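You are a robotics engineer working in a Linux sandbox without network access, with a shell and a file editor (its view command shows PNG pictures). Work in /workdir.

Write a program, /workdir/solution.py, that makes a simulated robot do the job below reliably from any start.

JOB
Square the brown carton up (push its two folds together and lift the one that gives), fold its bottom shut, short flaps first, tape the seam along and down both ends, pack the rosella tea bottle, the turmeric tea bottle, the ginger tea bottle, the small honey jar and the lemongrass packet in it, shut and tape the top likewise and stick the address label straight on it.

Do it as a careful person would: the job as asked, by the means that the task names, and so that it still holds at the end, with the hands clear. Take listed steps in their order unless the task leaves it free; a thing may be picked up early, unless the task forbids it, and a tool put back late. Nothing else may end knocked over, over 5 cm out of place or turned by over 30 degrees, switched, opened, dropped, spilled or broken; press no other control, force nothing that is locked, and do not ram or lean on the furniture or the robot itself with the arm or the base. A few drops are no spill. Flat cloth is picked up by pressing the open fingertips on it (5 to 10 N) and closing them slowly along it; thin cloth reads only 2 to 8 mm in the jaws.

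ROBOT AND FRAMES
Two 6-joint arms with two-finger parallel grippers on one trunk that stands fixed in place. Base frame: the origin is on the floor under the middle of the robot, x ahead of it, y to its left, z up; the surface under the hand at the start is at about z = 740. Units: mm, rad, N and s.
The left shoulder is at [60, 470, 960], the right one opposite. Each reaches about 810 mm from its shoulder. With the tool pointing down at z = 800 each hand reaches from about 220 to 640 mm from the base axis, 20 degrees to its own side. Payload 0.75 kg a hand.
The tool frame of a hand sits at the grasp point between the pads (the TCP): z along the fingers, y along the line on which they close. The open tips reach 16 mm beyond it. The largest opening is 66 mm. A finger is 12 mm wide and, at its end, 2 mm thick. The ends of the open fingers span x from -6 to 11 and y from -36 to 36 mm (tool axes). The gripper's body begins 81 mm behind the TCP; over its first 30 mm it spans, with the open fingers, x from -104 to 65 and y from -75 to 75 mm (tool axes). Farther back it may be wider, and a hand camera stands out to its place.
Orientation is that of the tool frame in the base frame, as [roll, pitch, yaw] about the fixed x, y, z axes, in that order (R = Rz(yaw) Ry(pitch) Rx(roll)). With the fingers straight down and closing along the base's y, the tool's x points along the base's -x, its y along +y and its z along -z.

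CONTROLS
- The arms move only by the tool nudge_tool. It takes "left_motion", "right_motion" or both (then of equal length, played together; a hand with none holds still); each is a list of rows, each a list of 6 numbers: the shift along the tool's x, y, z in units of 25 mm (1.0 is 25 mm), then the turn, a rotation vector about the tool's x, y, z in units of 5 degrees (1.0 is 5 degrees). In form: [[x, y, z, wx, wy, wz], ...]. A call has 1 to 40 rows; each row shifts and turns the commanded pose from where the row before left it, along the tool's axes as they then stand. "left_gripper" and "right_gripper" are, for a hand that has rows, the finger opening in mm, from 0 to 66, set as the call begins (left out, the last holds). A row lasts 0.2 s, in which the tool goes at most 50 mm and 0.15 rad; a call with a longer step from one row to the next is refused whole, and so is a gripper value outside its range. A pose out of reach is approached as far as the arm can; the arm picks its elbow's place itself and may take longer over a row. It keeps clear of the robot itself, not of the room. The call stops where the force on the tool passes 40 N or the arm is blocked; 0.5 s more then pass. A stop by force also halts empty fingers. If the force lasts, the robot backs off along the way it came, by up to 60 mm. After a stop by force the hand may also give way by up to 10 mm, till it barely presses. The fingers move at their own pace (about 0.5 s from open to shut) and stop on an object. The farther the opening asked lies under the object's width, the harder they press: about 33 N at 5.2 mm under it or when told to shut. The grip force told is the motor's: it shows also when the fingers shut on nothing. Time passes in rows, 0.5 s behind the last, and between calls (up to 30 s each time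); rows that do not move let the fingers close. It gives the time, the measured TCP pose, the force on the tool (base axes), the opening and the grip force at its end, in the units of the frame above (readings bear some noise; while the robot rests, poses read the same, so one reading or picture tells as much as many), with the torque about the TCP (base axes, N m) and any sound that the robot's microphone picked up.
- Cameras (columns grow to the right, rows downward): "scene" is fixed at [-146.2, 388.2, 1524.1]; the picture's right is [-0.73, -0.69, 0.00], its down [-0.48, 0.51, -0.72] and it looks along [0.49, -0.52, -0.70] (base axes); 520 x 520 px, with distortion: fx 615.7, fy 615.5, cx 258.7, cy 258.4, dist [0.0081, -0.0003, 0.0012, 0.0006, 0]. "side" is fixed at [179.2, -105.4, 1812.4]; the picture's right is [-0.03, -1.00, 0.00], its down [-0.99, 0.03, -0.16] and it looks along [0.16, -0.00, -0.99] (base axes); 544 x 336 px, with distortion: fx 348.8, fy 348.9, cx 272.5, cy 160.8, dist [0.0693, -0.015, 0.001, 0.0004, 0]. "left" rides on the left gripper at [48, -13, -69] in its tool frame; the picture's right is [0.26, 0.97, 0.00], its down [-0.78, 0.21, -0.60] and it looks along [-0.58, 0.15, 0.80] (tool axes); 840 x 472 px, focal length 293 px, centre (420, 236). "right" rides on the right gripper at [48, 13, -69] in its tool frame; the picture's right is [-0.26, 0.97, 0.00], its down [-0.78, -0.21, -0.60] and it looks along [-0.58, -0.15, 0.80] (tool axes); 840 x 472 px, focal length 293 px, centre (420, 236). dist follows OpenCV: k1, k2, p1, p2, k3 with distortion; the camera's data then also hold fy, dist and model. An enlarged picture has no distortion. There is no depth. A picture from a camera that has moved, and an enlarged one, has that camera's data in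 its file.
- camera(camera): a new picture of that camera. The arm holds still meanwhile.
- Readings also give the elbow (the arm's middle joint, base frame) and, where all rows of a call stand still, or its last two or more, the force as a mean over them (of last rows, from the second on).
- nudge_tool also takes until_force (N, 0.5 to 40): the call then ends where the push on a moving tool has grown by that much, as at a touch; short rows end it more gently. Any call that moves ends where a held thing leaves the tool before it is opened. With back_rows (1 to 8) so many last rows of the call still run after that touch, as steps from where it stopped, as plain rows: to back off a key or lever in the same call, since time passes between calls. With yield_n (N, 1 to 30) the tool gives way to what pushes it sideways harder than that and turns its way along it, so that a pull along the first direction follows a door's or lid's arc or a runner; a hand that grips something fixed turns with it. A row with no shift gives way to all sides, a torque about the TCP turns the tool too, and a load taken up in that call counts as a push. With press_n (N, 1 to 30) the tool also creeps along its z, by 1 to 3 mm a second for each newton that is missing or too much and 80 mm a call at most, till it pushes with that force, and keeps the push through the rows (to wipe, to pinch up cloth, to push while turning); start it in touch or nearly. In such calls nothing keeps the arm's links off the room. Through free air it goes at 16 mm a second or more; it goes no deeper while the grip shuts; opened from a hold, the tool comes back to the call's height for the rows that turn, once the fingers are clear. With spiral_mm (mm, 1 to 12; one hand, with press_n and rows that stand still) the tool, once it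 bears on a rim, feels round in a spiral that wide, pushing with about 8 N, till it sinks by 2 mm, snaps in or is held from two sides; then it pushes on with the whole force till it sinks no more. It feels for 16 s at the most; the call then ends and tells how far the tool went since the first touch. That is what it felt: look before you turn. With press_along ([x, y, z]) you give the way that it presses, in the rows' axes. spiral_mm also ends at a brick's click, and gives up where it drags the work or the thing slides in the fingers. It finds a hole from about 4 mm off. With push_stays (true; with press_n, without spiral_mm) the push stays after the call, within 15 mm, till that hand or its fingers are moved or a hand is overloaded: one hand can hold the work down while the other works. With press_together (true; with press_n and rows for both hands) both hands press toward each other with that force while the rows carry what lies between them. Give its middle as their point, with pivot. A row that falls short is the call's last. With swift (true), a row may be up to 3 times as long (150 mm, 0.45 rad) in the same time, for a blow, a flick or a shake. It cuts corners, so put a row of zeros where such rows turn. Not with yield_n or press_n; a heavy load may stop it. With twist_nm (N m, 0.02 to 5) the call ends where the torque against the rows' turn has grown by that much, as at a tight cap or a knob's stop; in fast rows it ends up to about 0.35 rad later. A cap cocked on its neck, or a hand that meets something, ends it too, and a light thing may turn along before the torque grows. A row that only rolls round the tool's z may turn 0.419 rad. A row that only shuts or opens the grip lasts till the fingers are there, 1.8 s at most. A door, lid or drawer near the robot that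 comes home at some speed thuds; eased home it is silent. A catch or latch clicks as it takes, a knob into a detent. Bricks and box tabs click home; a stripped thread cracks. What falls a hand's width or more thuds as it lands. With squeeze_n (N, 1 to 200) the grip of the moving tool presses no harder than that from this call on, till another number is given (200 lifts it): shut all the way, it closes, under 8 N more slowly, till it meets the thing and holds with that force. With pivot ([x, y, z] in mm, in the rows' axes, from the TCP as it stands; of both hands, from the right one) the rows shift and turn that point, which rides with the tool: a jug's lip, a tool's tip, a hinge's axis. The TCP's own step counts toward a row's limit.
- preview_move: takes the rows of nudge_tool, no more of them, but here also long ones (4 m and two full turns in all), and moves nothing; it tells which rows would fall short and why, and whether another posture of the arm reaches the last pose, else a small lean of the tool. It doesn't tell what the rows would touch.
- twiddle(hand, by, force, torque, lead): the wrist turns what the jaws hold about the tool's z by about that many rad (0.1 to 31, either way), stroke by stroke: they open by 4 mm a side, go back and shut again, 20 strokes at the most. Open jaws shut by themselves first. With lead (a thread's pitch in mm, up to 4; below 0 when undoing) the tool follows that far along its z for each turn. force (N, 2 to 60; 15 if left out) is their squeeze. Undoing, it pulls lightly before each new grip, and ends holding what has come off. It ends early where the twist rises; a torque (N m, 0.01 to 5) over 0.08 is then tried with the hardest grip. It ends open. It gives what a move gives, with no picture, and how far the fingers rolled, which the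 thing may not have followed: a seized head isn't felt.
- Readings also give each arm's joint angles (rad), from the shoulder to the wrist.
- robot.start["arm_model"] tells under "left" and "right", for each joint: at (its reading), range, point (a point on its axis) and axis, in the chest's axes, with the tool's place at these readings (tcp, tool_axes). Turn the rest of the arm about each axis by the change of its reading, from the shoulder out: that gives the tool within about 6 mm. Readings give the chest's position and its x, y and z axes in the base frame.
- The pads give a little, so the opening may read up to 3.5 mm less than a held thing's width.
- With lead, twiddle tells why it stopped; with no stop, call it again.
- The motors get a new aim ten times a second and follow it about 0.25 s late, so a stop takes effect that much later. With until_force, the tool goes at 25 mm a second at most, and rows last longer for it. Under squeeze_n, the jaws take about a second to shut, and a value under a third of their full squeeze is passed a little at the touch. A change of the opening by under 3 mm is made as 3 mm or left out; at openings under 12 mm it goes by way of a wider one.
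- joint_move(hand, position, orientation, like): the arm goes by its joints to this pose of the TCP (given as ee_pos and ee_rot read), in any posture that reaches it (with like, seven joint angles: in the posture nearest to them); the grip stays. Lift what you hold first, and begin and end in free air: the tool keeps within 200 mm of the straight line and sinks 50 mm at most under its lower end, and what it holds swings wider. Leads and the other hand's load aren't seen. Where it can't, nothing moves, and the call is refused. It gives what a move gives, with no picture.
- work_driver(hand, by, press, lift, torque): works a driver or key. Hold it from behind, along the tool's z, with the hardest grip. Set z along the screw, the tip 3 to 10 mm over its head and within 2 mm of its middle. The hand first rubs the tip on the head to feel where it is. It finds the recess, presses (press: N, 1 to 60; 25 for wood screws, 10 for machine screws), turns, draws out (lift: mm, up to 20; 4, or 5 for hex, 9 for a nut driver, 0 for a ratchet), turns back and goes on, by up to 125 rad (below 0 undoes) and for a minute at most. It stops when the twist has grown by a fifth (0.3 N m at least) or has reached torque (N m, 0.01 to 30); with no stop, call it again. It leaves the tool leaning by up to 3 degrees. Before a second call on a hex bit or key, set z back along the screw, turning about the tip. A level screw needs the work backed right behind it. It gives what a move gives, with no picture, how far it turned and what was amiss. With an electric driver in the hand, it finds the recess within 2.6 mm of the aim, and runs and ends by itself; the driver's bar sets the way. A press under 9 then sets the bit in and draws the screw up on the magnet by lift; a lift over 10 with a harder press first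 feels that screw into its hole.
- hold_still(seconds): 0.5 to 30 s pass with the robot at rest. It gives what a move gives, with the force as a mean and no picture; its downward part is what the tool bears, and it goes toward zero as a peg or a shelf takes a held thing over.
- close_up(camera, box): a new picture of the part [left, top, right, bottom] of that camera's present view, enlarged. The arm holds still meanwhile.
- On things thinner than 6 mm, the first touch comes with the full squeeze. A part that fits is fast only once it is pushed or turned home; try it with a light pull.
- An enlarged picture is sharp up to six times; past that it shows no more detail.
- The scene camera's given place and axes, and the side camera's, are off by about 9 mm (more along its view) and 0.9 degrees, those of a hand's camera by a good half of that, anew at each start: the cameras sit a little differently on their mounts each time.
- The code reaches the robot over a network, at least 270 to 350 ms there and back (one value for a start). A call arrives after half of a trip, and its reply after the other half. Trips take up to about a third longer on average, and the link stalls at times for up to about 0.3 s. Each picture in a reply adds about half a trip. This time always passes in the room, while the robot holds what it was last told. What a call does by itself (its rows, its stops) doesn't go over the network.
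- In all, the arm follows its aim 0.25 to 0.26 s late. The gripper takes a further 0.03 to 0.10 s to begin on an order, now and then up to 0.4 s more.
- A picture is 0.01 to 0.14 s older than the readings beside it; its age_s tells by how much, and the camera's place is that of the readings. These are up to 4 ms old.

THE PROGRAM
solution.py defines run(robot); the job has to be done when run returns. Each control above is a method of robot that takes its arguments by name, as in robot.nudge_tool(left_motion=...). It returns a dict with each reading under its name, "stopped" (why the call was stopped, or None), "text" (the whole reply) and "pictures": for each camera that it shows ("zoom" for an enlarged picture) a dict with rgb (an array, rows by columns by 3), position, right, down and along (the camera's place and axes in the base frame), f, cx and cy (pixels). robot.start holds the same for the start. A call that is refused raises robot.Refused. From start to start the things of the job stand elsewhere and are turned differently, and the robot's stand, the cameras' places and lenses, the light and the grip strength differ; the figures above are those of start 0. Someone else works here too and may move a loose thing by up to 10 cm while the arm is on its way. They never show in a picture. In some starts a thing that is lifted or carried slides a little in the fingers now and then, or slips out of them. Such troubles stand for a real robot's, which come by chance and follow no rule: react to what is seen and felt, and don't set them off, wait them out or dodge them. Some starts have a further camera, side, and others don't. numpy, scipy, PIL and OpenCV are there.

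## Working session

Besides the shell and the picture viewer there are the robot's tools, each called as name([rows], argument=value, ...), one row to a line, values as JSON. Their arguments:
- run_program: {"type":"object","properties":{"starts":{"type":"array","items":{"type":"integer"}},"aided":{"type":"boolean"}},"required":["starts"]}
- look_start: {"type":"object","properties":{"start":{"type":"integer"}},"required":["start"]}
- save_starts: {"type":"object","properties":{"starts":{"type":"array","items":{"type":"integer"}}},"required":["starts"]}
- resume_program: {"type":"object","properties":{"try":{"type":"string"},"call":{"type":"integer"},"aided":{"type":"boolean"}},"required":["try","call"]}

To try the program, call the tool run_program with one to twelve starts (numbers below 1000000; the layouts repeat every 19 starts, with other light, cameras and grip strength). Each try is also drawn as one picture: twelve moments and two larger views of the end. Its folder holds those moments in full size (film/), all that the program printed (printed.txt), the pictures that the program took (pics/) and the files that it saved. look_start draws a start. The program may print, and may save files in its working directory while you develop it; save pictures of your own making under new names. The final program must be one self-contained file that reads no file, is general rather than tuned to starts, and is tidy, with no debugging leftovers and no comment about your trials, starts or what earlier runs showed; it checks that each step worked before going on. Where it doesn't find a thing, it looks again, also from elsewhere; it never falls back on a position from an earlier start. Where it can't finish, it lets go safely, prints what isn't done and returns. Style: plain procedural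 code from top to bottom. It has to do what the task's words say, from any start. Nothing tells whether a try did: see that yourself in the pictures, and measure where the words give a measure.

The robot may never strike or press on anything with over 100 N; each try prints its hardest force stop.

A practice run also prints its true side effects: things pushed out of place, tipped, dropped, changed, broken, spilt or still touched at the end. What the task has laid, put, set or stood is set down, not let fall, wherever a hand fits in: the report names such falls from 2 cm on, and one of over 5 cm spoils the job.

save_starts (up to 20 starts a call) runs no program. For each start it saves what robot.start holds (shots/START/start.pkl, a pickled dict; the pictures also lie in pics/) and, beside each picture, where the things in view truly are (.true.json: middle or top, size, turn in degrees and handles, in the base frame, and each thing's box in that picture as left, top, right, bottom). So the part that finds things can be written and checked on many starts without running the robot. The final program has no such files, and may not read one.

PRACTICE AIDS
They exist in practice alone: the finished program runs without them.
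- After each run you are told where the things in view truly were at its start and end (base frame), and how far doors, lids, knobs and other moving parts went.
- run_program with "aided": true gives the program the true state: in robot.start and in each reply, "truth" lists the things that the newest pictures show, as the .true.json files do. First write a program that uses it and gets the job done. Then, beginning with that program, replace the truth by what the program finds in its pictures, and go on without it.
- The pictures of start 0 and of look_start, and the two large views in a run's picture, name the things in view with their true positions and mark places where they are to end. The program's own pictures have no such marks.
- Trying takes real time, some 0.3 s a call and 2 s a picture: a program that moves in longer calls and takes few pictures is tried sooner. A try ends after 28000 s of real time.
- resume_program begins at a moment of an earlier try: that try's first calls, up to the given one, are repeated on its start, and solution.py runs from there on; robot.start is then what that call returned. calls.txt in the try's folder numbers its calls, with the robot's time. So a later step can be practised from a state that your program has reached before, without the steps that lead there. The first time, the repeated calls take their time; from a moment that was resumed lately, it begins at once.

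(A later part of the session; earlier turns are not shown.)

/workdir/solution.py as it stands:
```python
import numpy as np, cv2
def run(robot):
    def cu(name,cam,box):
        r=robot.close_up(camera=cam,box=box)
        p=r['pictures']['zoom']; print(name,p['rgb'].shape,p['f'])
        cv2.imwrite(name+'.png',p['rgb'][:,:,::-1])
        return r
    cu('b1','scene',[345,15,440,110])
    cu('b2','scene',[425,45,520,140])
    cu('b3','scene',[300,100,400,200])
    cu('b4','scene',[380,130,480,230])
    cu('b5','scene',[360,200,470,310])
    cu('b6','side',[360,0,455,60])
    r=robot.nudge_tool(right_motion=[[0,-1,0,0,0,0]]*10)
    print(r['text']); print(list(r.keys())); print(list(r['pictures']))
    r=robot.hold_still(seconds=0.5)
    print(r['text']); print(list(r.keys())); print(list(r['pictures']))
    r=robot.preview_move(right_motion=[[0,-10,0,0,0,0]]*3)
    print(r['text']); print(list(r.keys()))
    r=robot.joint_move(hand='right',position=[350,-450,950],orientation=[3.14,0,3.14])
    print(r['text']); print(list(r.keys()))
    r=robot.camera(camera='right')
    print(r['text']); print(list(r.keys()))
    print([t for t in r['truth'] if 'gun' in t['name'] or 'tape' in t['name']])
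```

View /tmp/a.png

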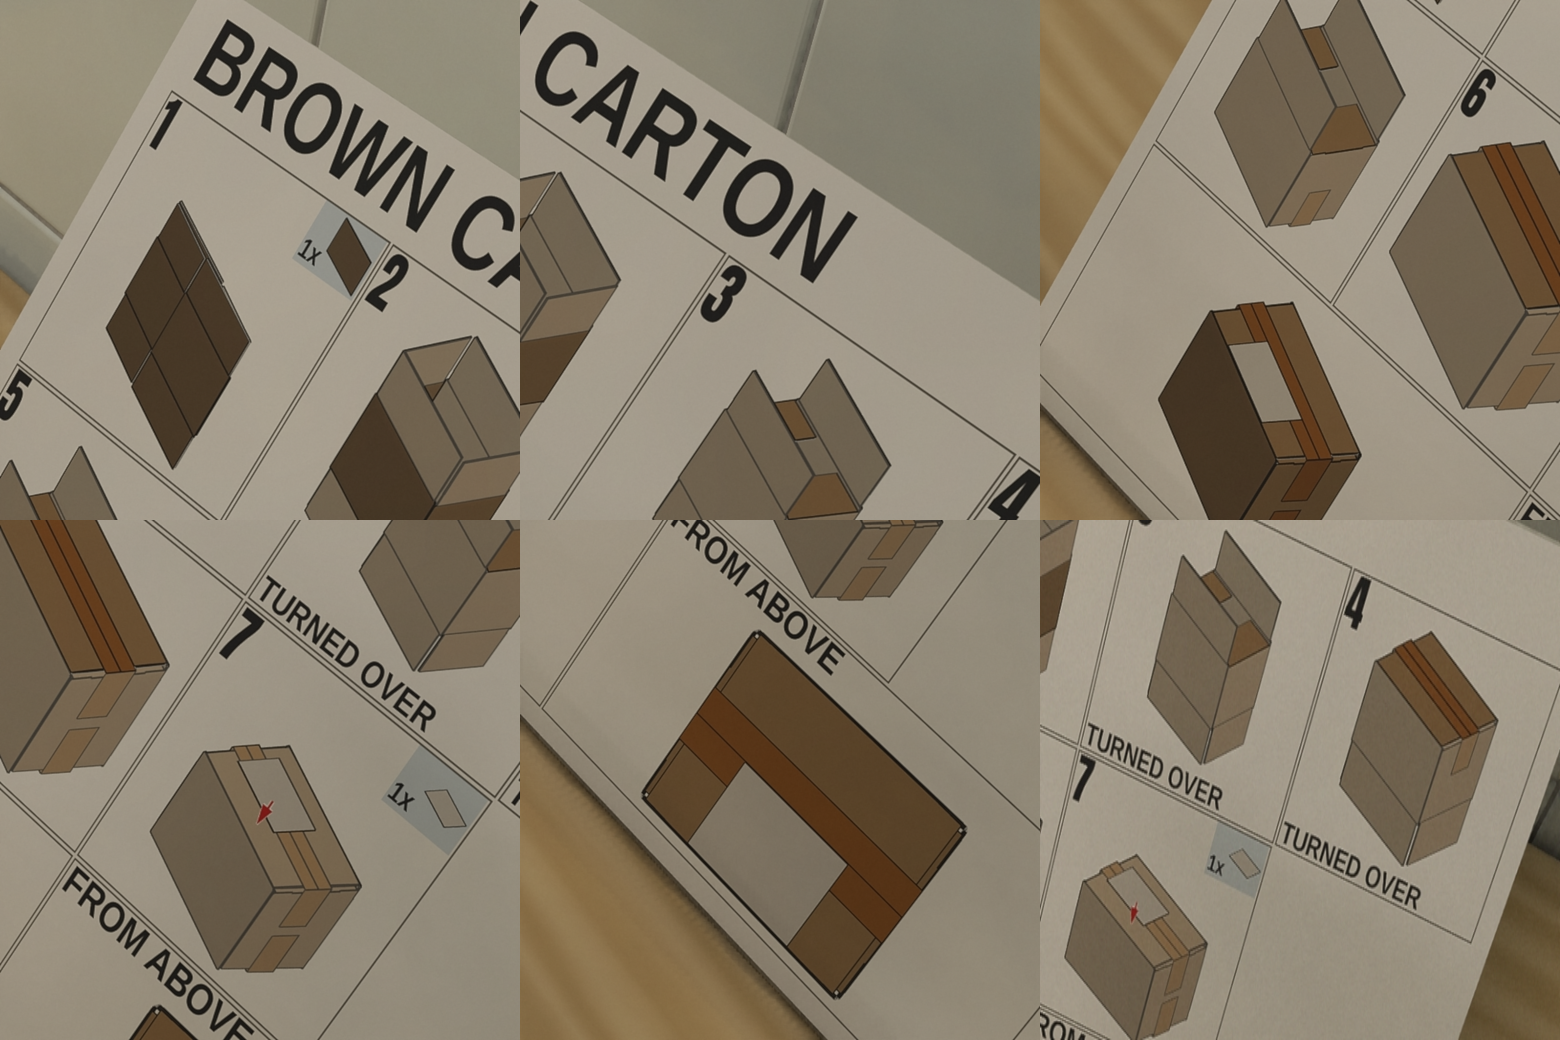

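```bash
mkdir -p /workdir/dev && cd /workdir/dev && cat > lib.py <<'E'
import math
import numpy as np
import cv2
from scipy.spatial.transform import Rotation as Rot

TABLE = 740.0
X, Y, Z = np.eye(3)
rad = math.radians
deg = math.degrees
G = {"cmd": {}, "now": None, "robot": None}
SHOULDER = {"left": np.array([60.0, 470.0, 960.0]), "right": np.array([60.0, -470.0, 960.0])}


def unit(v):
    v = np.asarray(v, float)
    return v / np.linalg.norm(v)


def rotv(axis, angle):
    return Rot.from_rotvec(unit(axis) * angle).as_matrix()


def pose(p, R=None):
    T = np.eye(4)
    T[:3, 3] = p
    if R is not None:
        T[:3, :3] = R
    return T


def at(T, p):
    return np.asarray(p, float) @ T[:3, :3].T + T[:3, 3]


def inv(T):
    return pose(-T[:3, :3].T @ T[:3, 3], T[:3, :3].T)


def shifted(T, d):
    return pose(T[:3, 3] + np.asarray(d, float), T[:3, :3])


def axes(z, x):
    """Tool axes with the fingers along z and the camera's side toward x."""
    z = unit(z)
    x = unit(np.asarray(x, float) - np.dot(x, z) * z)
    return np.column_stack([x, np.cross(z, x), z])


def down(heading, lean=0.0):
    """Fingers down, the back of the hand toward heading, the tips leaning that way."""
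    h = np.array([math.cos(heading), math.sin(heading), 0.0])
    return axes(-Z * math.cos(lean) + h * math.sin(lean), -h * math.cos(lean) - Z * math.sin(lean))


def blend(A, B, t):
    w = Rot.from_matrix(A[:3, :3].T @ B[:3, :3]).as_rotvec()
    return pose(A[:3, 3] + t * (B[:3, 3] - A[:3, 3]), A[:3, :3] @ Rot.from_rotvec(w * t).as_matrix())


def turn_between(A, B):
    return Rot.from_matrix(A[:3, :3].T @ B[:3, :3]).magnitude()


def Rx(a):
    c, s = math.cos(a), math.sin(a)
    return np.array([[1, 0, 0], [0, c, -s], [0, s, c]])


def Ry(a):
    c, s = math.cos(a), math.sin(a)
    return np.array([[c, 0, s], [0, 1, 0], [-s, 0, c]])


def Rz(a):
    c, s = math.cos(a), math.sin(a)
    return np.array([[c, -s, 0], [s, c, 0], [0, 0, 1]])


UPPER, FORE, HAND, BEND = 305.9, 300.0, 199.7, 0.1974
LIMITS = np.array([[-3.054, 3.054], [-1.815, 1.221], [0.2, 3.106], [-3.054, 3.054], [-1.832, 2.199], [-3.054, 3.054]])
TOOL = np.array([[0, 0, 1], [0, 1, 0], [-1, 0, 0]], float)


def fk(hand, q):
    """Tool pose, elbow and wrist for the six joint angles."""
    s = -1 if hand == "left" else 1
    R = Rz(s * q[0])
    elbow = SHOULDER[hand] + R @ Ry(q[1] + BEND) @ Z * UPPER
    R = R @ Ry(q[1] + q[2] - math.pi / 2)
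    wrist = elbow + R @ X * FORE
    R = R @ Rx(s * q[3]) @ Ry(q[4]) @ Rx(s * q[5])
    return pose(wrist + R @ X * HAND, R @ TOOL), elbow, wrist


def ik(hand, T, flip=False):
    """Joint angles (elbow up) for a tool pose, or None where the wrist cannot get there."""
    s = -1 if hand == "left" else 1
    w = T[:3, 3] - T[:3, 2] * HAND - SHOULDER[hand]
    d = np.linalg.norm(w)
    if not 60 < d < UPPER + FORE:
        return None
    heading = math.atan2(w[1], w[0])
    up = math.atan2(math.hypot(w[0], w[1]), w[2]) - math.acos((UPPER ** 2 + d * d - FORE ** 2) / (2 * UPPER * d))
    q1 = up - BEND
    q2 = math.pi - math.acos((UPPER ** 2 + FORE ** 2 - d * d) / (2 * UPPER * FORE)) + BEND
    M = (Rz(heading) @ Ry(q1 + q2 - math.pi / 2)).T @ T[:3, :3] @ TOOL.T
    k = -1 if flip else 1
    q4 = k * math.acos(np.clip(M[0, 0], -1, 1))
    q3 = math.atan2(k * M[1, 0], -k * M[2, 0])
    q5 = math.atan2(k * M[0, 1], k * M[0, 2])
    return np.array([s * heading, q1, q2, s * q3, q4, s * q5])


def joints(hand):
    return np.delete(np.array(G["now"][hand + "_joint angles"]), 2)


def tool(hand):
    now = G["now"]
    return pose(now[hand + "_ee_pos"], Rot.from_euler("xyz", now[hand + "_ee_rot"]).as_matrix())


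def force(hand):
    return np.array(G["now"][hand + "_contact_force"])


def gap(hand):
    return G["now"][hand + "_finger_gap"]


def call(name, **args):
    reply = getattr(G["robot"], name)(**args)
    if "left_ee_pos" in reply:
        G["now"] = reply
    G["last"] = reply
    return reply


def path(start, goals, step, turn):
    """Poses a row apart from start through the goals."""
    out = []
    for goal in goals:
        n = max(1, math.ceil(np.linalg.norm(goal[:3, 3] - start[:3, 3]) / step), math.ceil(turn_between(start, goal) / turn))
        out += [blend(start, goal, (i + 1) / n) for i in range(n)]
        start = goal
    return out


def rows(start, poses):
    out = []
    for T in poses:
        D = inv(start) @ T
        out.append([float(v) for v in np.r_[D[:3, 3] / 25, Rot.from_matrix(D[:3, :3]).as_rotvec() / rad(5)]])
        start = T
    return out


def move(left=None, right=None, step=25.0, turn=0.12, grip=None, rest=0, **options):
    """Straight moves through the given poses; two hands' lists are played side by side."""
    goals = {h: g if isinstance(g, list) else [g] for h, g in (("left", left), ("right", right)) if g is not None}
    legs = max(len(g) for g in goals.values())
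    poses = {h: [] for h in goals}
    for i in range(legs):
        ends = {h: (poses[h][-1] if poses[h] else G["cmd"][h], g[min(i, len(g) - 1)]) for h, g in goals.items()}
        n = max(len(path(a, [b], step, turn)) for a, b in ends.values())
        for h, (a, b) in ends.items():
            poses[h] += [blend(a, b, (k + 1) / n) for k in range(n)]
    for h in poses:
        poses[h] += [poses[h][-1]] * rest
    for i in range(0, len(next(iter(poses.values()))), 40):
        args = dict(options)
        for h in poses:
            args[h + "_motion"] = rows(G["cmd"][h], poses[h][i:i + 40])
            if grip is not None and (not isinstance(grip, dict) or h in grip):
                args[h + "_gripper"] = float(grip[h] if isinstance(grip, dict) else grip)
        reply = call("nudge_tool", **args)
        for h in poses:
            G["cmd"][h] = tool(h) if reply["stopped"] else poses[h][i:i + 40][-1]
        if reply["stopped"]:
            return reply["stopped"]
    return None


def mv(hand, goal, **options):
    return move(**{hand: goal}, **options)


def swing(hand, T, flip=False):
    q = ik(hand, T, flip)
    call("joint_move", hand=hand, position=[float(v) for v in T[:3, 3]],
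         orientation=[float(v) for v in Rot.from_matrix(T[:3, :3]).as_euler("xyz")],
         like=[float(v) for v in np.insert(q, 2, 0)])
    G["cmd"][hand] = T


def begin(robot):
    G["robot"] = robot
    G["now"] = G["last"] = robot.start
    if "left_ee_pos" not in robot.start:
        call("hold_still", seconds=0.5)
    for h in SHOULDER:
        G["cmd"][h] = tool(h)
E
cat > dbg.py <<'E'
import time, pickle, json
np.set_printoptions(precision=1, suppress=True, linewidth=200)
def snap(name, cam="scene", box=None):
    r = call("close_up", camera=cam, box=box) if box else call("camera", camera=cam)
    p = r["pictures"]["zoom" if box else cam]
    cv2.imwrite(name + ".png", p["rgb"][:, :, ::-1])
    json.dump(dict({k: (v.tolist() if hasattr(v, "tolist") else v) for k, v in p.items() if k != "rgb"}, truth=r.get("truth"), now={k: v for k, v in G["now"].items() if k.startswith(("left", "right"))}), open(name + ".json", "w"))
    return p
def truth(name=None):
    d = {t["name"]: t for t in G["last"].get("truth", [])}
    return d if name is None else d.get(name)
def st(tag="", hands=("left", "right")):
    s = f"{tag} t={G['now']['time_s']}"
    for h in hands:
        T = tool(h); C = G["cmd"][h]
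        s += f" | {h[0]} p={T[:3,3]} e={T[:3,3]-C[:3,3]} w={np.degrees(Rot.from_matrix(T[:3,:3]@C[:3,:3].T).as_rotvec())} F={force(h)} g={gap(h)}"
    if G["now"]["stopped"]: s += " STOP " + str(G["now"]["stopped"])
    extra=[k for k in G["now"] if not k.startswith(("left_","right_","chest")) and k not in("stopped","text","time_s","truth","pictures","arm_model")]
    for k in extra: s+=f" <{k}: {G['now'][k]}>"
    print(s)
def cs(tag=""):
    d = truth(); s = tag
    c = d.get("brown carton")
    if c: s += f" C={c['centre']} yaw={c['yaw']} tilt={c['tilt']}"
    for n, t in sorted(d.items()):
        if "now" in t:
            w = n.split()[2:]
            s += " " + w[0][0] + w[1][0] + f"={t['now']:.0f}"
    print(s)
E
cat > build.sh <<'E'
#!/bin/sh
# usage: build.sh exp.py  -> solution.py
cd /workdir/dev; cat lib.py dbg.py "$@" > ../solution.py; python3 -m py_compile ../solution.py
E
chmod +x build.sh
cat > /tmp/t.py <<'E'
import sys; sys.path.insert(0,'/workdir/dev')
from lib import *
import pickle
d=pickle.load(open('/workdir/shots/0/start.pkl','rb')); G['now']=d
for h in SHOULDER:
    q=joints(h); T=fk(h,q)[0]; print(T.round(3),tool(h).round(3),ik(h,tool(h)),q,sep='\n')
    m=d['arm_model'][h]
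    q2=q+np.array([.3,-.2,.4,.7,-.5,.9]); dq=np.insert(q2,2,0)-np.array(m['at'])
    M=np.eye(4)
    for a,p,x in zip(m['axis'],m['point'],dq):
        if np.linalg.norm(a)<.5: continue
        R=rotv(a,x); M=M@pose(np.array(p)-R@p,R)
    print(M@pose(m['tcp'],np.array(m['tool_axes']).T)); print(fk(h,q2)[0]); print(ik(h,fk(h,q2)[0])-q2)
E
python3 /tmp/t.py
```

```text
[[-1.000000e+00  5.000000e-03 -1.200000e-02  3.205690e+02]
 [ 5.000000e-03  1.000000e+00  1.400000e-02  1.469830e+02]
 [ 1.200000e-02  1.400000e-02 -1.000000e+00  1.007252e+03]
 [ 0.000000e+00  0.000000e+00  0.000000e+00  1.000000e+00]]
[[-1.0000e+00  4.0000e-03 -1.1000e-02  3.2060e+02]
 [ 4.0000e-03  1.0000e+00  1.4000e-02  1.4750e+02]
 [ 1.1000e-02  1.4000e-02 -1.0000e+00  1.0079e+03]
 [ 0.0000e+00  0.0000e+00  0.0000e+00  1.0000e+00]]
[ 8.91183101e-01  2.05828957e-01  1.47786362e+00 -5.06500383e-05
  1.47538579e+00  8.87520952e-01]
[0.892 0.208 1.477 0.    1.475 0.887]
[[-4.76877395e-01 -7.97256123e-01 -3.70116637e-01  1.14499151e+02]
 [-6.12430634e-01  6.03400578e-01 -5.10742864e-01  4.53210917e+01]
 [ 6.30431796e-01 -1.68320102e-02 -7.76044239e-01  5.18407483e+01]
 [ 0.00000000e+00  0.00000000e+00  0.00000000e+00  1.00000000e+00]]
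[[-4.77138009e-01 -7.96953149e-01 -3.70411931e-01  1.14610444e+02]
 [-6.11593321e-01  6.03790402e-01 -5.11263884e-01  4.48453521e+01]
 [ 6.31104531e-01 -1.74019686e-02 -7.75502574e-01  1.01188419e+03]
 [ 0.00000000e+00  0.00000000e+00  0.00000000e+00  1.00000000e+00]]
[ 0.00000000e+00 -1.66533454e-16  2.22044605e-16  0.00000000e+00
  0.00000000e+00  0.00000000e+00]
[[-1.000000e+00 -4.000000e-03 -1.000000e-02  3.183060e+02]
 [-4.000000e-03  1.000000e+00 -1.300000e-02 -1.530450e+02]
 [ 1.000000e-02 -1.300000e-02 -1.000000e+00  1.044263e+03]
 [ 0.000000e+00  0.000000e+00  0.000000e+00  1.000000e+00]]
[[-1.0000e+00 -4.0000e-03 -9.0000e-03  3.1800e+02]
 [-4.0000e-03  1.0000e+00 -1.3000e-02 -1.5340e+02]
 [ 9.0000e-03 -1.3000e-02 -1.0000e+00  1.0445e+03]
 [ 0.0000e+00  0.0000e+00  0.0000e+00  1.0000e+00]]
[ 8.87532634e-01  1.75679073e-01  1.39738693e+00 -1.02645606e-03
  1.58397065e+00  8.83877715e-01]
[0.887 0.178 1.395 0.    1.585 0.883]
[[-5.12754408e-01  7.55707351e-01 -4.07431595e-01  1.08453597e+02]
 [ 5.57863170e-01  6.53962296e-01  5.11070968e-01 -4.63573106e+01]
 [ 6.52657415e-01  3.48685318e-02 -7.56869600e-01  8.98598724e+01]
 [ 0.00000000e+00  0.00000000e+00  0.00000000e+00  1.00000000e+00]]
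[[-5.13217156e-01  7.55170789e-01 -4.07829903e-01  1.08588577e+02]
 [ 5.56704106e-01  6.54568065e-01  5.11489185e-01 -4.58513433e+01]
 [ 6.53214122e-01  3.54644434e-02 -7.56342240e-01  1.04991640e+03]
 [ 0.00000000e+00  0.00000000e+00  0.00000000e+00  1.00000000e+00]]
[ 0.00000000e+00 -8.32667268e-17 -4.44089210e-16 -2.22044605e-16
  4.44089210e-16  4.44089210e-16]
```

```bash
cd /workdir/dev && cat > e1.py <<'E'
def run(robot):
    begin(robot); st('start')
    for i in range(2):
        move(right=G['cmd']['right'], rest=2); st('still',['right'])
    swing('right', pose([380,-450,960], down(0))); st('sw',['right'])
    for i in range(2):
        move(right=G['cmd']['right'], rest=2); st('still',['right'])
    snap('g0','right')
    g=truth('blue tape gun'); print(g)
    Gp=pose(g['centre'],Rz(rad(g['yaw'])))
    def view(name,p,R):
        T=pose(p,R); print(name, ik('right',T))
        move(right=T); st(name,['right']); snap(name,'right')
    c=at(Gp,[110,0,0])
    view('g1',c+[-30,0,120],down(rad(g['yaw'])))
    snap('g1z','right',[250,0,590,200])
    view('g2',c+[0,30,100],down(rad(g['yaw']-90)))
    view('g3',at(Gp,[-90,0,110]),down(rad(g['yaw']-90)))
    view('g4',at(Gp,[-90,-10,110]),down(rad(g['yaw'])))
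    snap('s1')
    snap('s2','side')
    snap('s3','side',[400,200,544,336])
    snap('s4','side',[460,205,544,265])
    # hand shape
    move(right=pose([380,-300,900],down(0)),grip=0); snap('h1'); 
E
./build.sh e1.py
```

```text
(no output)
```

run_program(starts=[14], aided=true)

```text
start 14: the program ran to its end; ended at 29 s after 21 calls; force stops 0; side effects: none; picture: runs/005_start14/film.png
truly, at the start (base frame, mm): brown carton middle [363.0, -75.0, 742.0], turned -90.0 degrees; rosella tea bottle middle [421.0, 278.0, 795.0], turned 113.0 degrees; brown carton inside top [303.0, -75.0, 818.0], turned -90.0 degrees; turmeric tea bottle middle [247.0, 180.0, 795.0], turned -92.0 degrees; ginger tea bottle middle [251.0, 255.0, 795.0], turned -106.0 degrees; small honey jar middle [316.0, 140.0, 772.0], turned 88.0 degrees; lemongrass packet middle [334.0, 259.0, 770.0], turned 87.0 degrees; address label middle [478.0, 175.0, 815.0], turned -90.0 degrees; brown carton left wall middle [363.0, -40.0, 748.0], turned to 2.0 degrees (shut 90.0, open 0.0); brown carton left bottom flap middle [263.0, -40.0, 748.0], turned to 0.0 degrees (shut 90.0, open 0.0); brown carton front bottom flap middle [259.0, -75.0, 742.0], turned to 0.0 degrees (shut 90.0, open 0.0); brown carton left top flap middle [463.0, -40.0, 748.0], turned to 0.0 degrees (shut 90.0, open 0.0); brown carton front top flap middle [467.0, -75.0, 742.0], turned to 0.0 degrees (shut 90.0, open 0.0); brown carton back wall middle [363.0, -225.0, 751.0], turned to 178.0 degrees (shut 90.0, open 0.0); brown carton back bottom flap middle [259.0, -225.0, 751.0], turned to 0.0 degrees (shut 90.0, open 0.0); brown carton back top flap middle [467.0, -225.0, 751.0], turned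 to 0.0 degrees (shut 90.0, open 0.0)
truly, at the end (base frame, mm): brown carton middle [363.0, -75.0, 742.0], turned -90.0 degrees; rosella tea bottle middle [421.0, 278.0, 795.0], turned 113.0 degrees; brown carton inside top [303.0, -75.0, 818.0], turned -90.0 degrees; turmeric tea bottle middle [247.0, 180.0, 795.0], turned -92.0 degrees; ginger tea bottle middle [251.0, 255.0, 795.0], turned -106.0 degrees; small honey jar middle [316.0, 140.0, 772.0], turned 88.0 degrees; lemongrass packet middle [334.0, 259.0, 770.0], turned 87.0 degrees; address label middle [478.0, 175.0, 815.0], turned -90.0 degrees; brown carton back wall middle [363.0, -225.0, 751.0], turned to 178.0 degrees (shut 90.0, open 0.0); brown carton back top flap middle [467.0, -225.0, 751.0], turned to 0.0 degrees (shut 90.0, open 0.0); brown carton back bottom flap middle [259.0, -225.0, 751.0], turned to 0.0 degrees (shut 90.0, open 0.0); blue tape gun middle [372.0, -471.0, 769.0], turned 10.0 degrees; brown carton front top flap middle [467.0, -75.0, 742.0], turned to 0.0 degrees (shut 90.0, open 0.0); brown carton front bottom flap middle [259.0, -75.0, 742.0], turned to 0.0 degrees (shut 90.0, open 0.0); brown carton left wall middle [363.0, -40.0, 748.0], turned to 2.0 degrees (shut 90.0, open 0.0); brown carton left top flap middle [463.0, -40.0, 748.0], turned to 0.0 degrees (shut 90.0, open 0.0)
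truly, parts that move: brown carton left wall turns from 90 (shut) to 0 (open) degrees: 2 at the start, 2 to 2 on the way, 2 at the end; brown carton left bottom flap turns from 90 (shut) to 0 (open) degrees: 0 at the start, 0 to 0 on the way, 0 at the end; brown carton front bottom flap turns from 90 (shut) to 0 (open) degrees: 0 at the start, 0 to 0 on the way, 0 at the end; brown carton left top flap turns from 90 (shut) to 0 (open) degrees: 0 at the start, 0 to 0 on the way, 0 at the end; brown carton front top flap turns from 90 (shut) to 0 (open) degrees: 0 at the start, 0 to 0 on the way, 0 at the end; brown carton back wall turns from 90 (shut) to 0 (open) degrees: 178 at the start, 178 to 178 on the way, 178 at the end; brown carton back bottom flap turns from 90 (shut) to 0 (open) degrees: 0 at the start, 0 to 0 on the way, 0 at the end; brown carton back top flap turns from 90 (shut) to 0 (open) degrees: 0 at the start, 0 to 0 on the way, 0 at the end
start t=0.0 | l p=[ 273.1  225.1 1137.2] e=[0. 0. 0.] w=[0. 0. 0.] F=[-0.2  0.4  0.9] g=66.0 | r p=[ 350.   -37.9 1006.6] e=[0. 0. 0.] w=[0. 0. 0.] F=[-0.6 -0.6  0.1] g=66.0
still t=1.3 | r p=[ 350.   -37.7 1006.6] e=[0.  0.2 0. ] w=[0. 0. 0.] F=[-1.5 -1.  -0.5] g=66.0 <right joints allow a turn about the tool's z of: [2.094, -4.014]>
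still t=2.8 | r p=[ 350.   -37.7 1006.6] e=[0.  0.2 0. ] w=[0. 0. 0.] F=[-0.8 -0.8 -0.3] g=66.0 <right joints allow a turn about the tool's z of: [2.094, -4.014]>
sw t=5.2 | r p=[ 379.1 -448.8  953.4] e=[-0.9  1.2 -6.6] w=[-0.1  1.4 -0.1] F=[7.  0.2 0. ] g=66.0
still t=6.7 | r p=[ 379.  -448.8  953.3] e=[-1.   1.2 -6.7] w=[-0.1  1.4 -0.1] F=[ 6.  -0.5  0.1] g=66.0 <right joints allow a turn about the tool's z of: [2.967, -2.967]>
still t=8.2 | r p=[ 379.  -448.8  953.3] e=[-1.   1.2 -6.7] w=[-0.1  1.4 -0.1] F=[6.4 0.5 0.1] g=66.0 <right joints allow a turn about the tool's z of: [2.967, -2.967]>
{'name': 'blue tape gun', 'centre': [372.0, -471.0, 769.0], 'size': [307.0, 125.0, 58.0], 'yaw': 10.0, 'tilt': 0, 'foot_top_z': [740.0, 798.0], 'handles': [[283.0, -504.0, 769.0]]}
g1 [ 0.   0.2  1.8  0.   1.1 -0.1]
g1 t=10.4 | r p=[ 444.  -450.3  884.4] e=[-6.3  1.6 -4.6] w=[-0.2  1.3 -0.3] F=[-4.7 -0.2  1.4] g=66.0 <right joints allow a turn about the tool's z of: [3.142, -2.793]>
g2 [0.1 0.4 1.7 0.  1.  1.5]
g2 t=15.1 | r p=[ 476.5 -425.1  864.1] e=[-3.8 -3.2 -4.9] w=[-0.   0.9 -0. ] F=[-7.2 -0.8 -0.2] g=66.0 <right joints allow a turn about the tool's z of: [1.396, -4.538]>
g3 [-0.1 -0.2  2.5  0.   0.9  1.3]
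g3 t=18.4 | r p=[ 283.1 -484.9  876.2] e=[-0.3  1.7 -2.8] w=[0.1 0.8 0.2] F=[ 5.4  0.  -2.4] g=66.0 <right joints allow a turn about the tool's z of: [1.745, -4.363]>
g4 [-0.1 -0.2  2.5  0.   0.9 -0.3]
g4 t=22.7 | r p=[ 281.2 -495.8  876.1] e=[-3.9  0.7 -2.9] w=[-0.   0.7 -0.2] F=[-4.6  0.9 -0.7] g=66.0 <right joints allow a turn about the tool's z of: [3.316, -2.618]>
```

```bash
cd /workdir/dev; cat > mont.py <<'E'
#!/usr/bin/env python3
"""mont.py [-c cols] [-w width] [-r run] names... -> /tmp/a.png ; name[:l,t,r,b]"""
import sys,glob,cv2,numpy as np,argparse,os
ap=argparse.ArgumentParser(); ap.add_argument('-c',type=int,default=3); ap.add_argument('-w',type=int,default=500); ap.add_argument('-r',default=None); ap.add_argument('-o',default='/tmp/a.png'); ap.add_argument('n',nargs='*')
a=ap.parse_args()
runs=sorted(glob.glob('/workdir/runs/*'),key=lambda p:int(os.path.basename(p).split('_')[0]))
d=runs[-1] if a.r is None else [r for r in runs if int(os.path.basename(r).split('_')[0])==int(a.r)][0]
ims=[]
for n in a.n or ['*']:
    n,_,box=n.partition(':')
    for f in sorted(glob.glob(n if n.startswith('/') else f'{d}/{n}.png')):
        if f.endswith('film.png') and n=='*': continue
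        im=cv2.imread(f)
        if box:
            l,t,r,b=map(int,box.split(',')); im=im[t:b,l:r]
        im=cv2.resize(im,(a.w,round(im.shape[0]*a.w/im.shape[1])),interpolation=cv2.INTER_AREA if im.shape[1]>a.w else cv2.INTER_CUBIC)
        cv2.putText(im,os.path.basename(f)[:-4],(4,18),0,.6,(255,255,0),2); ims.append(im)
rows=[]
for i in range(0,len(ims),a.c):
    r=ims[i:i+a.c]; h=max(x.shape[0] for x in r)
    r=[np.pad(x,((0,h-x.shape[0]),(0,0),(0,0))) for x in r]+[np.zeros((h,a.w,3),np.uint8)]*(min(a.c,len(ims))-len(r))
    rows.append(np.hstack(r))
cv2.imwrite(a.o,np.vstack(rows)); print(d,len(ims))
E
chmod +x mont.py; ./mont.py -c 2 -w 780 g0 g1 g1z g2 g3 g4 s3 s4
```

```text
/workdir/runs/005_start14 8
```

View /tmp/a.png

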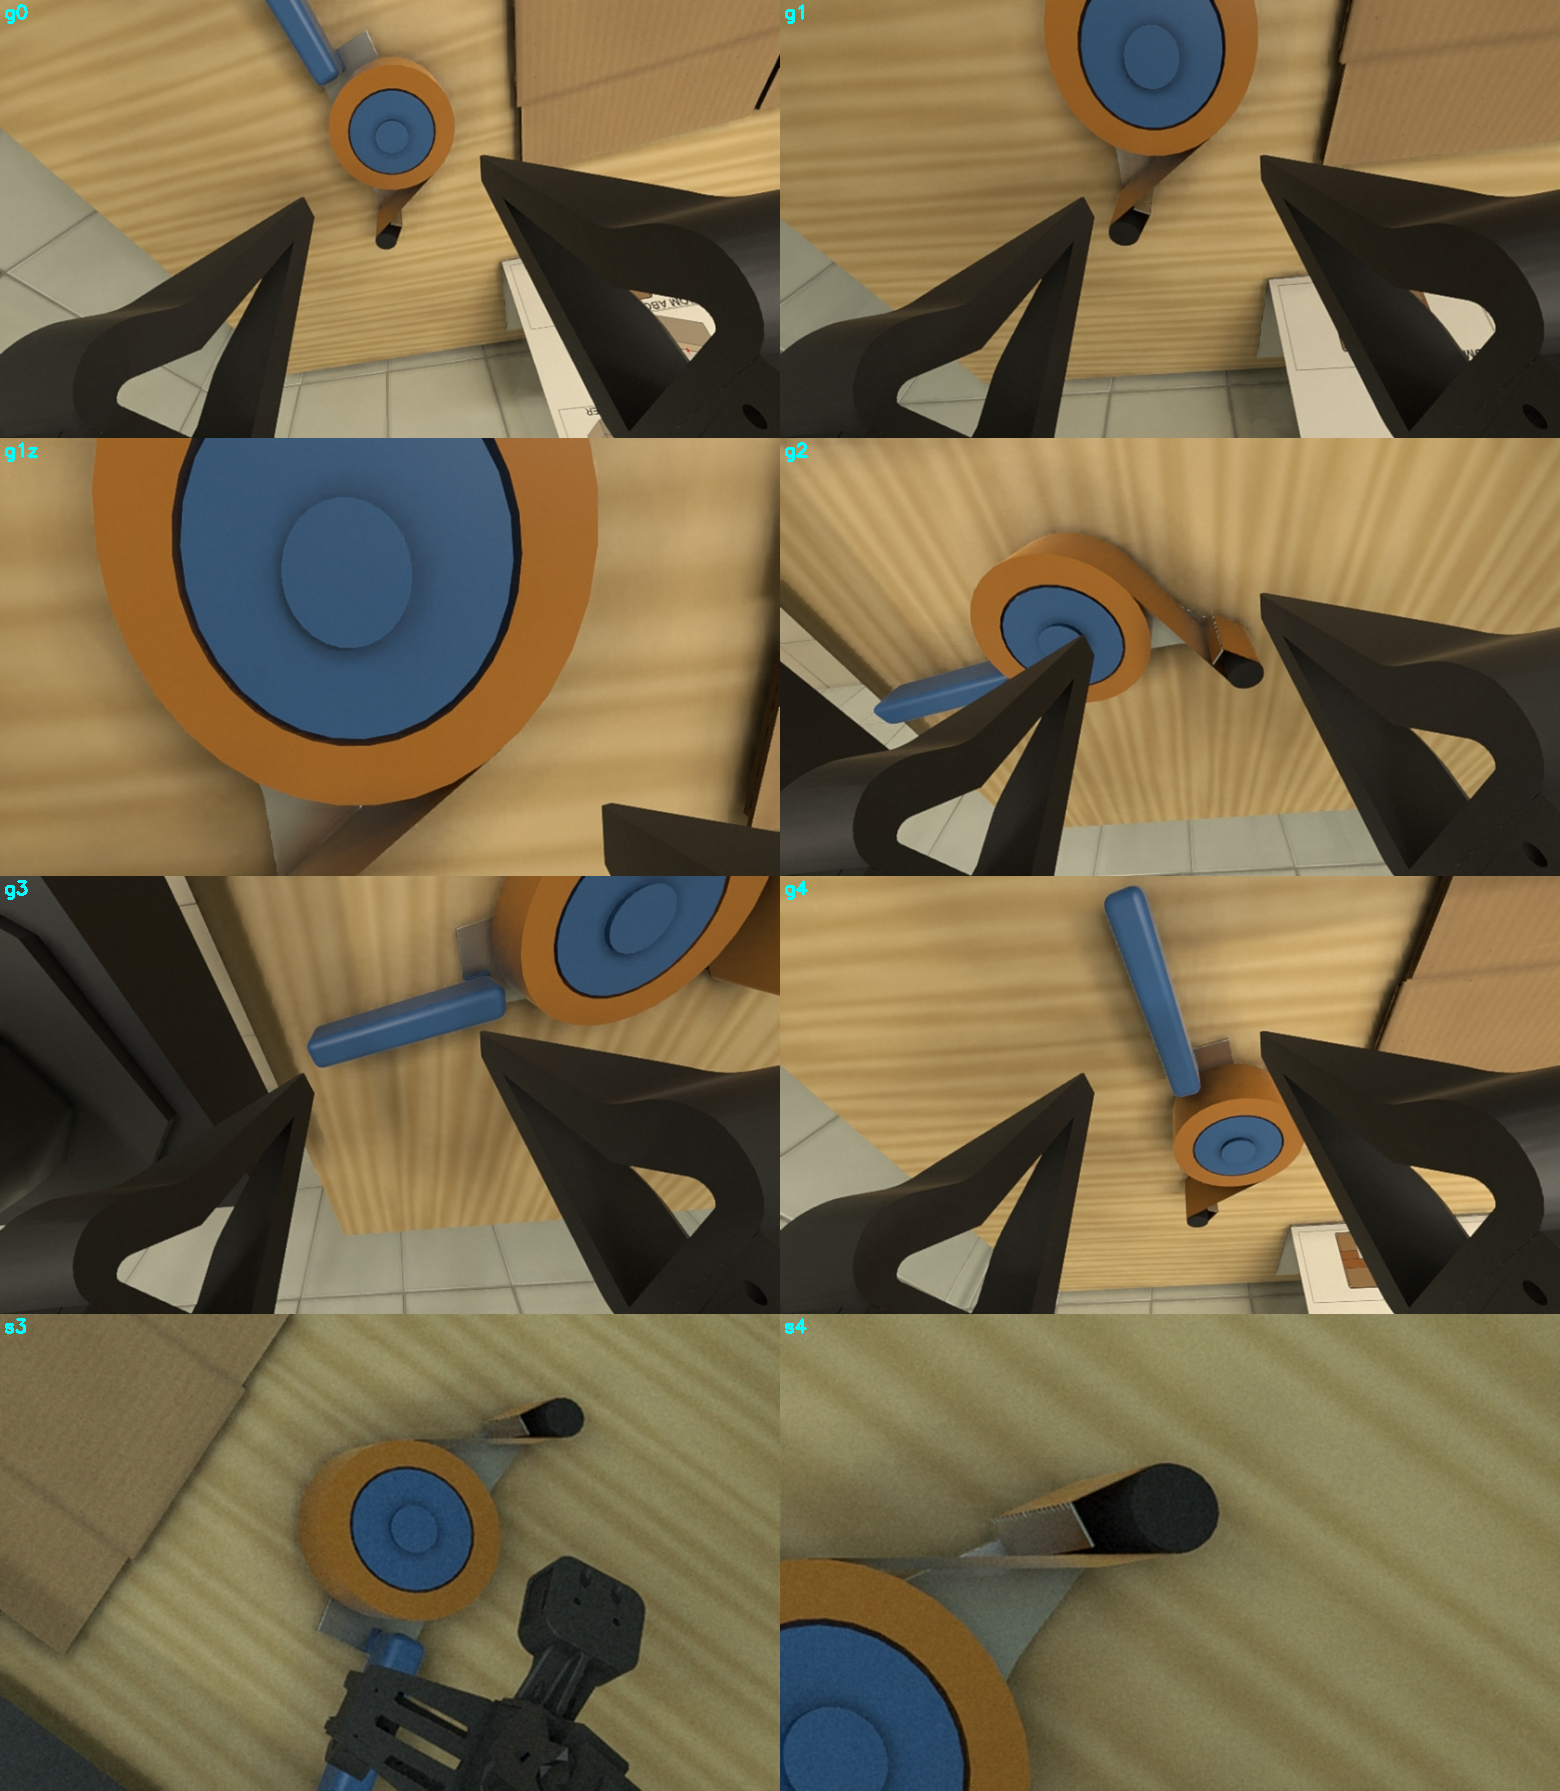

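```bash
cd /workdir/dev; cat > vis0.py <<'E'
import json,numpy as np,cv2,sys
from lib import *
def load(f):
    p=json.load(open(f+'.json')); p['rgb']=cv2.imread(f+'.png')[:,:,::-1]
    for k in('position','right','down','along'): p[k]=np.array(p[k])
    return p
def project(p,P):
    d=np.asarray(P,float)-p['position']; z=d@p['along']; x=d@p['right']/z; y=d@p['down']/z
    if 'dist' in p:
        k1,k2,p1,p2,k3=p['dist']; r=x*x+y*y; s=1+r*(k1+r*(k2+r*k3))
        x,y=x*s+2*p1*x*y+p2*(r+2*x*x),y*s+p1*(r+2*y*y)+2*p2*x*y
    return np.stack([p['cx']+p['f']*x,p['cy']+p.get('fy',p['f'])*y],-1)
def rect(p,T,xs,ys,s=2,grid=20):
    x,y=np.meshgrid(np.arange(xs[0],xs[1],1/s),np.arange(ys[1],ys[0],-1/s))
    uv=project(p,at(T,np.stack([x,y,0*x],-1))).astype(np.float32)
    im=cv2.remap(np.ascontiguousarray(p['rgb']),uv[...,0],uv[...,1],cv2.INTER_CUBIC)
    if grid:
        o=im.copy()
        for g in range(int(np.ceil(xs[0]/grid))*grid,int(xs[1]),grid):
            u=int((g-xs[0])*s); cv2.line(o,(u,0),(u,9999),(255,255,255),1); cv2.putText(im,str(g),(u+1,10),0,.33,(0,0,0)) ; cv2.putText(o,str(g),(u+1,10),0,.33,(0,0,0))
        for g in range(int(np.ceil(ys[0]/grid))*grid,int(ys[1]),grid):
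            v=int((ys[1]-g)*s); cv2.line(o,(0,v),(9999,v),(255,255,255),1); cv2.putText(im,str(g),(1,v-1),0,.33,(0,0,0)); cv2.putText(o,str(g),(1,v-1),0,.33,(0,0,0))
        im=cv2.addWeighted(im,.7,o,.3,0)
    return im
E
cat > /tmp/t.py <<'E'
import sys; sys.path.insert(0,'/workdir/dev')
from vis0 import *
d='/workdir/runs/005_start14/'
T=pose([372,-471,793],Rz(rad(10)))
ims=[rect(load(d+n),T,(-180,180),(-80,90),3) for n in('s3','g0')]
cv2.imwrite('/tmp/a.png',np.vstack(ims)[:,:,::-1])
E
python3 /tmp/t.py
```

```text
(no output)
```

View /tmp/a.png

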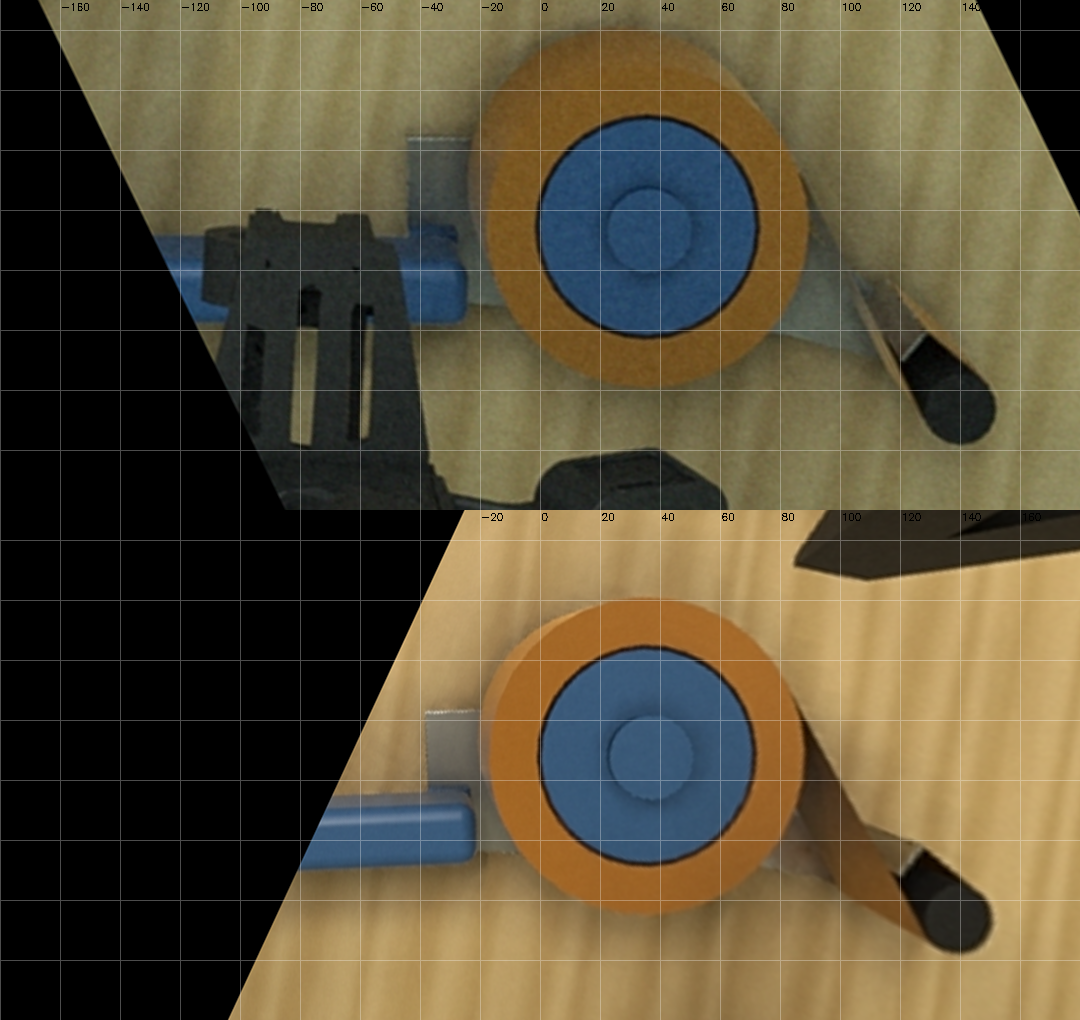

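```bash
cd /workdir/dev; cat > /tmp/t.py <<'E'
import sys; sys.path.insert(0,'/workdir/dev')
from vis0 import *
T=pose([0,0,745],Rz(rad(-90)))
ims=[]
for s in range(19):
    a=rect(load(f'/workdir/shots/{s}/pics/000_side'),T,(-400,800),(100,850),0.4,100)
    b=rect(load(f'/workdir/shots/{s}/pics/000_scene'),T,(-400,800),(100,850),0.4,100)
    m=(a.max(2)<100)&(b.max(2)>100); a[m]=b[m]
    cv2.putText(a,str(s),(25,40),0,1,(255,0,0),2); ims.append(a)
ims.append(ims[0]*0)
cv2.imwrite('/tmp/a.png',np.vstack([np.hstack(ims[i*4:i*4+4]) for i in range(5)])[:,:,::-1])
E
python3 /tmp/t.py
```

```text
(no output)
```

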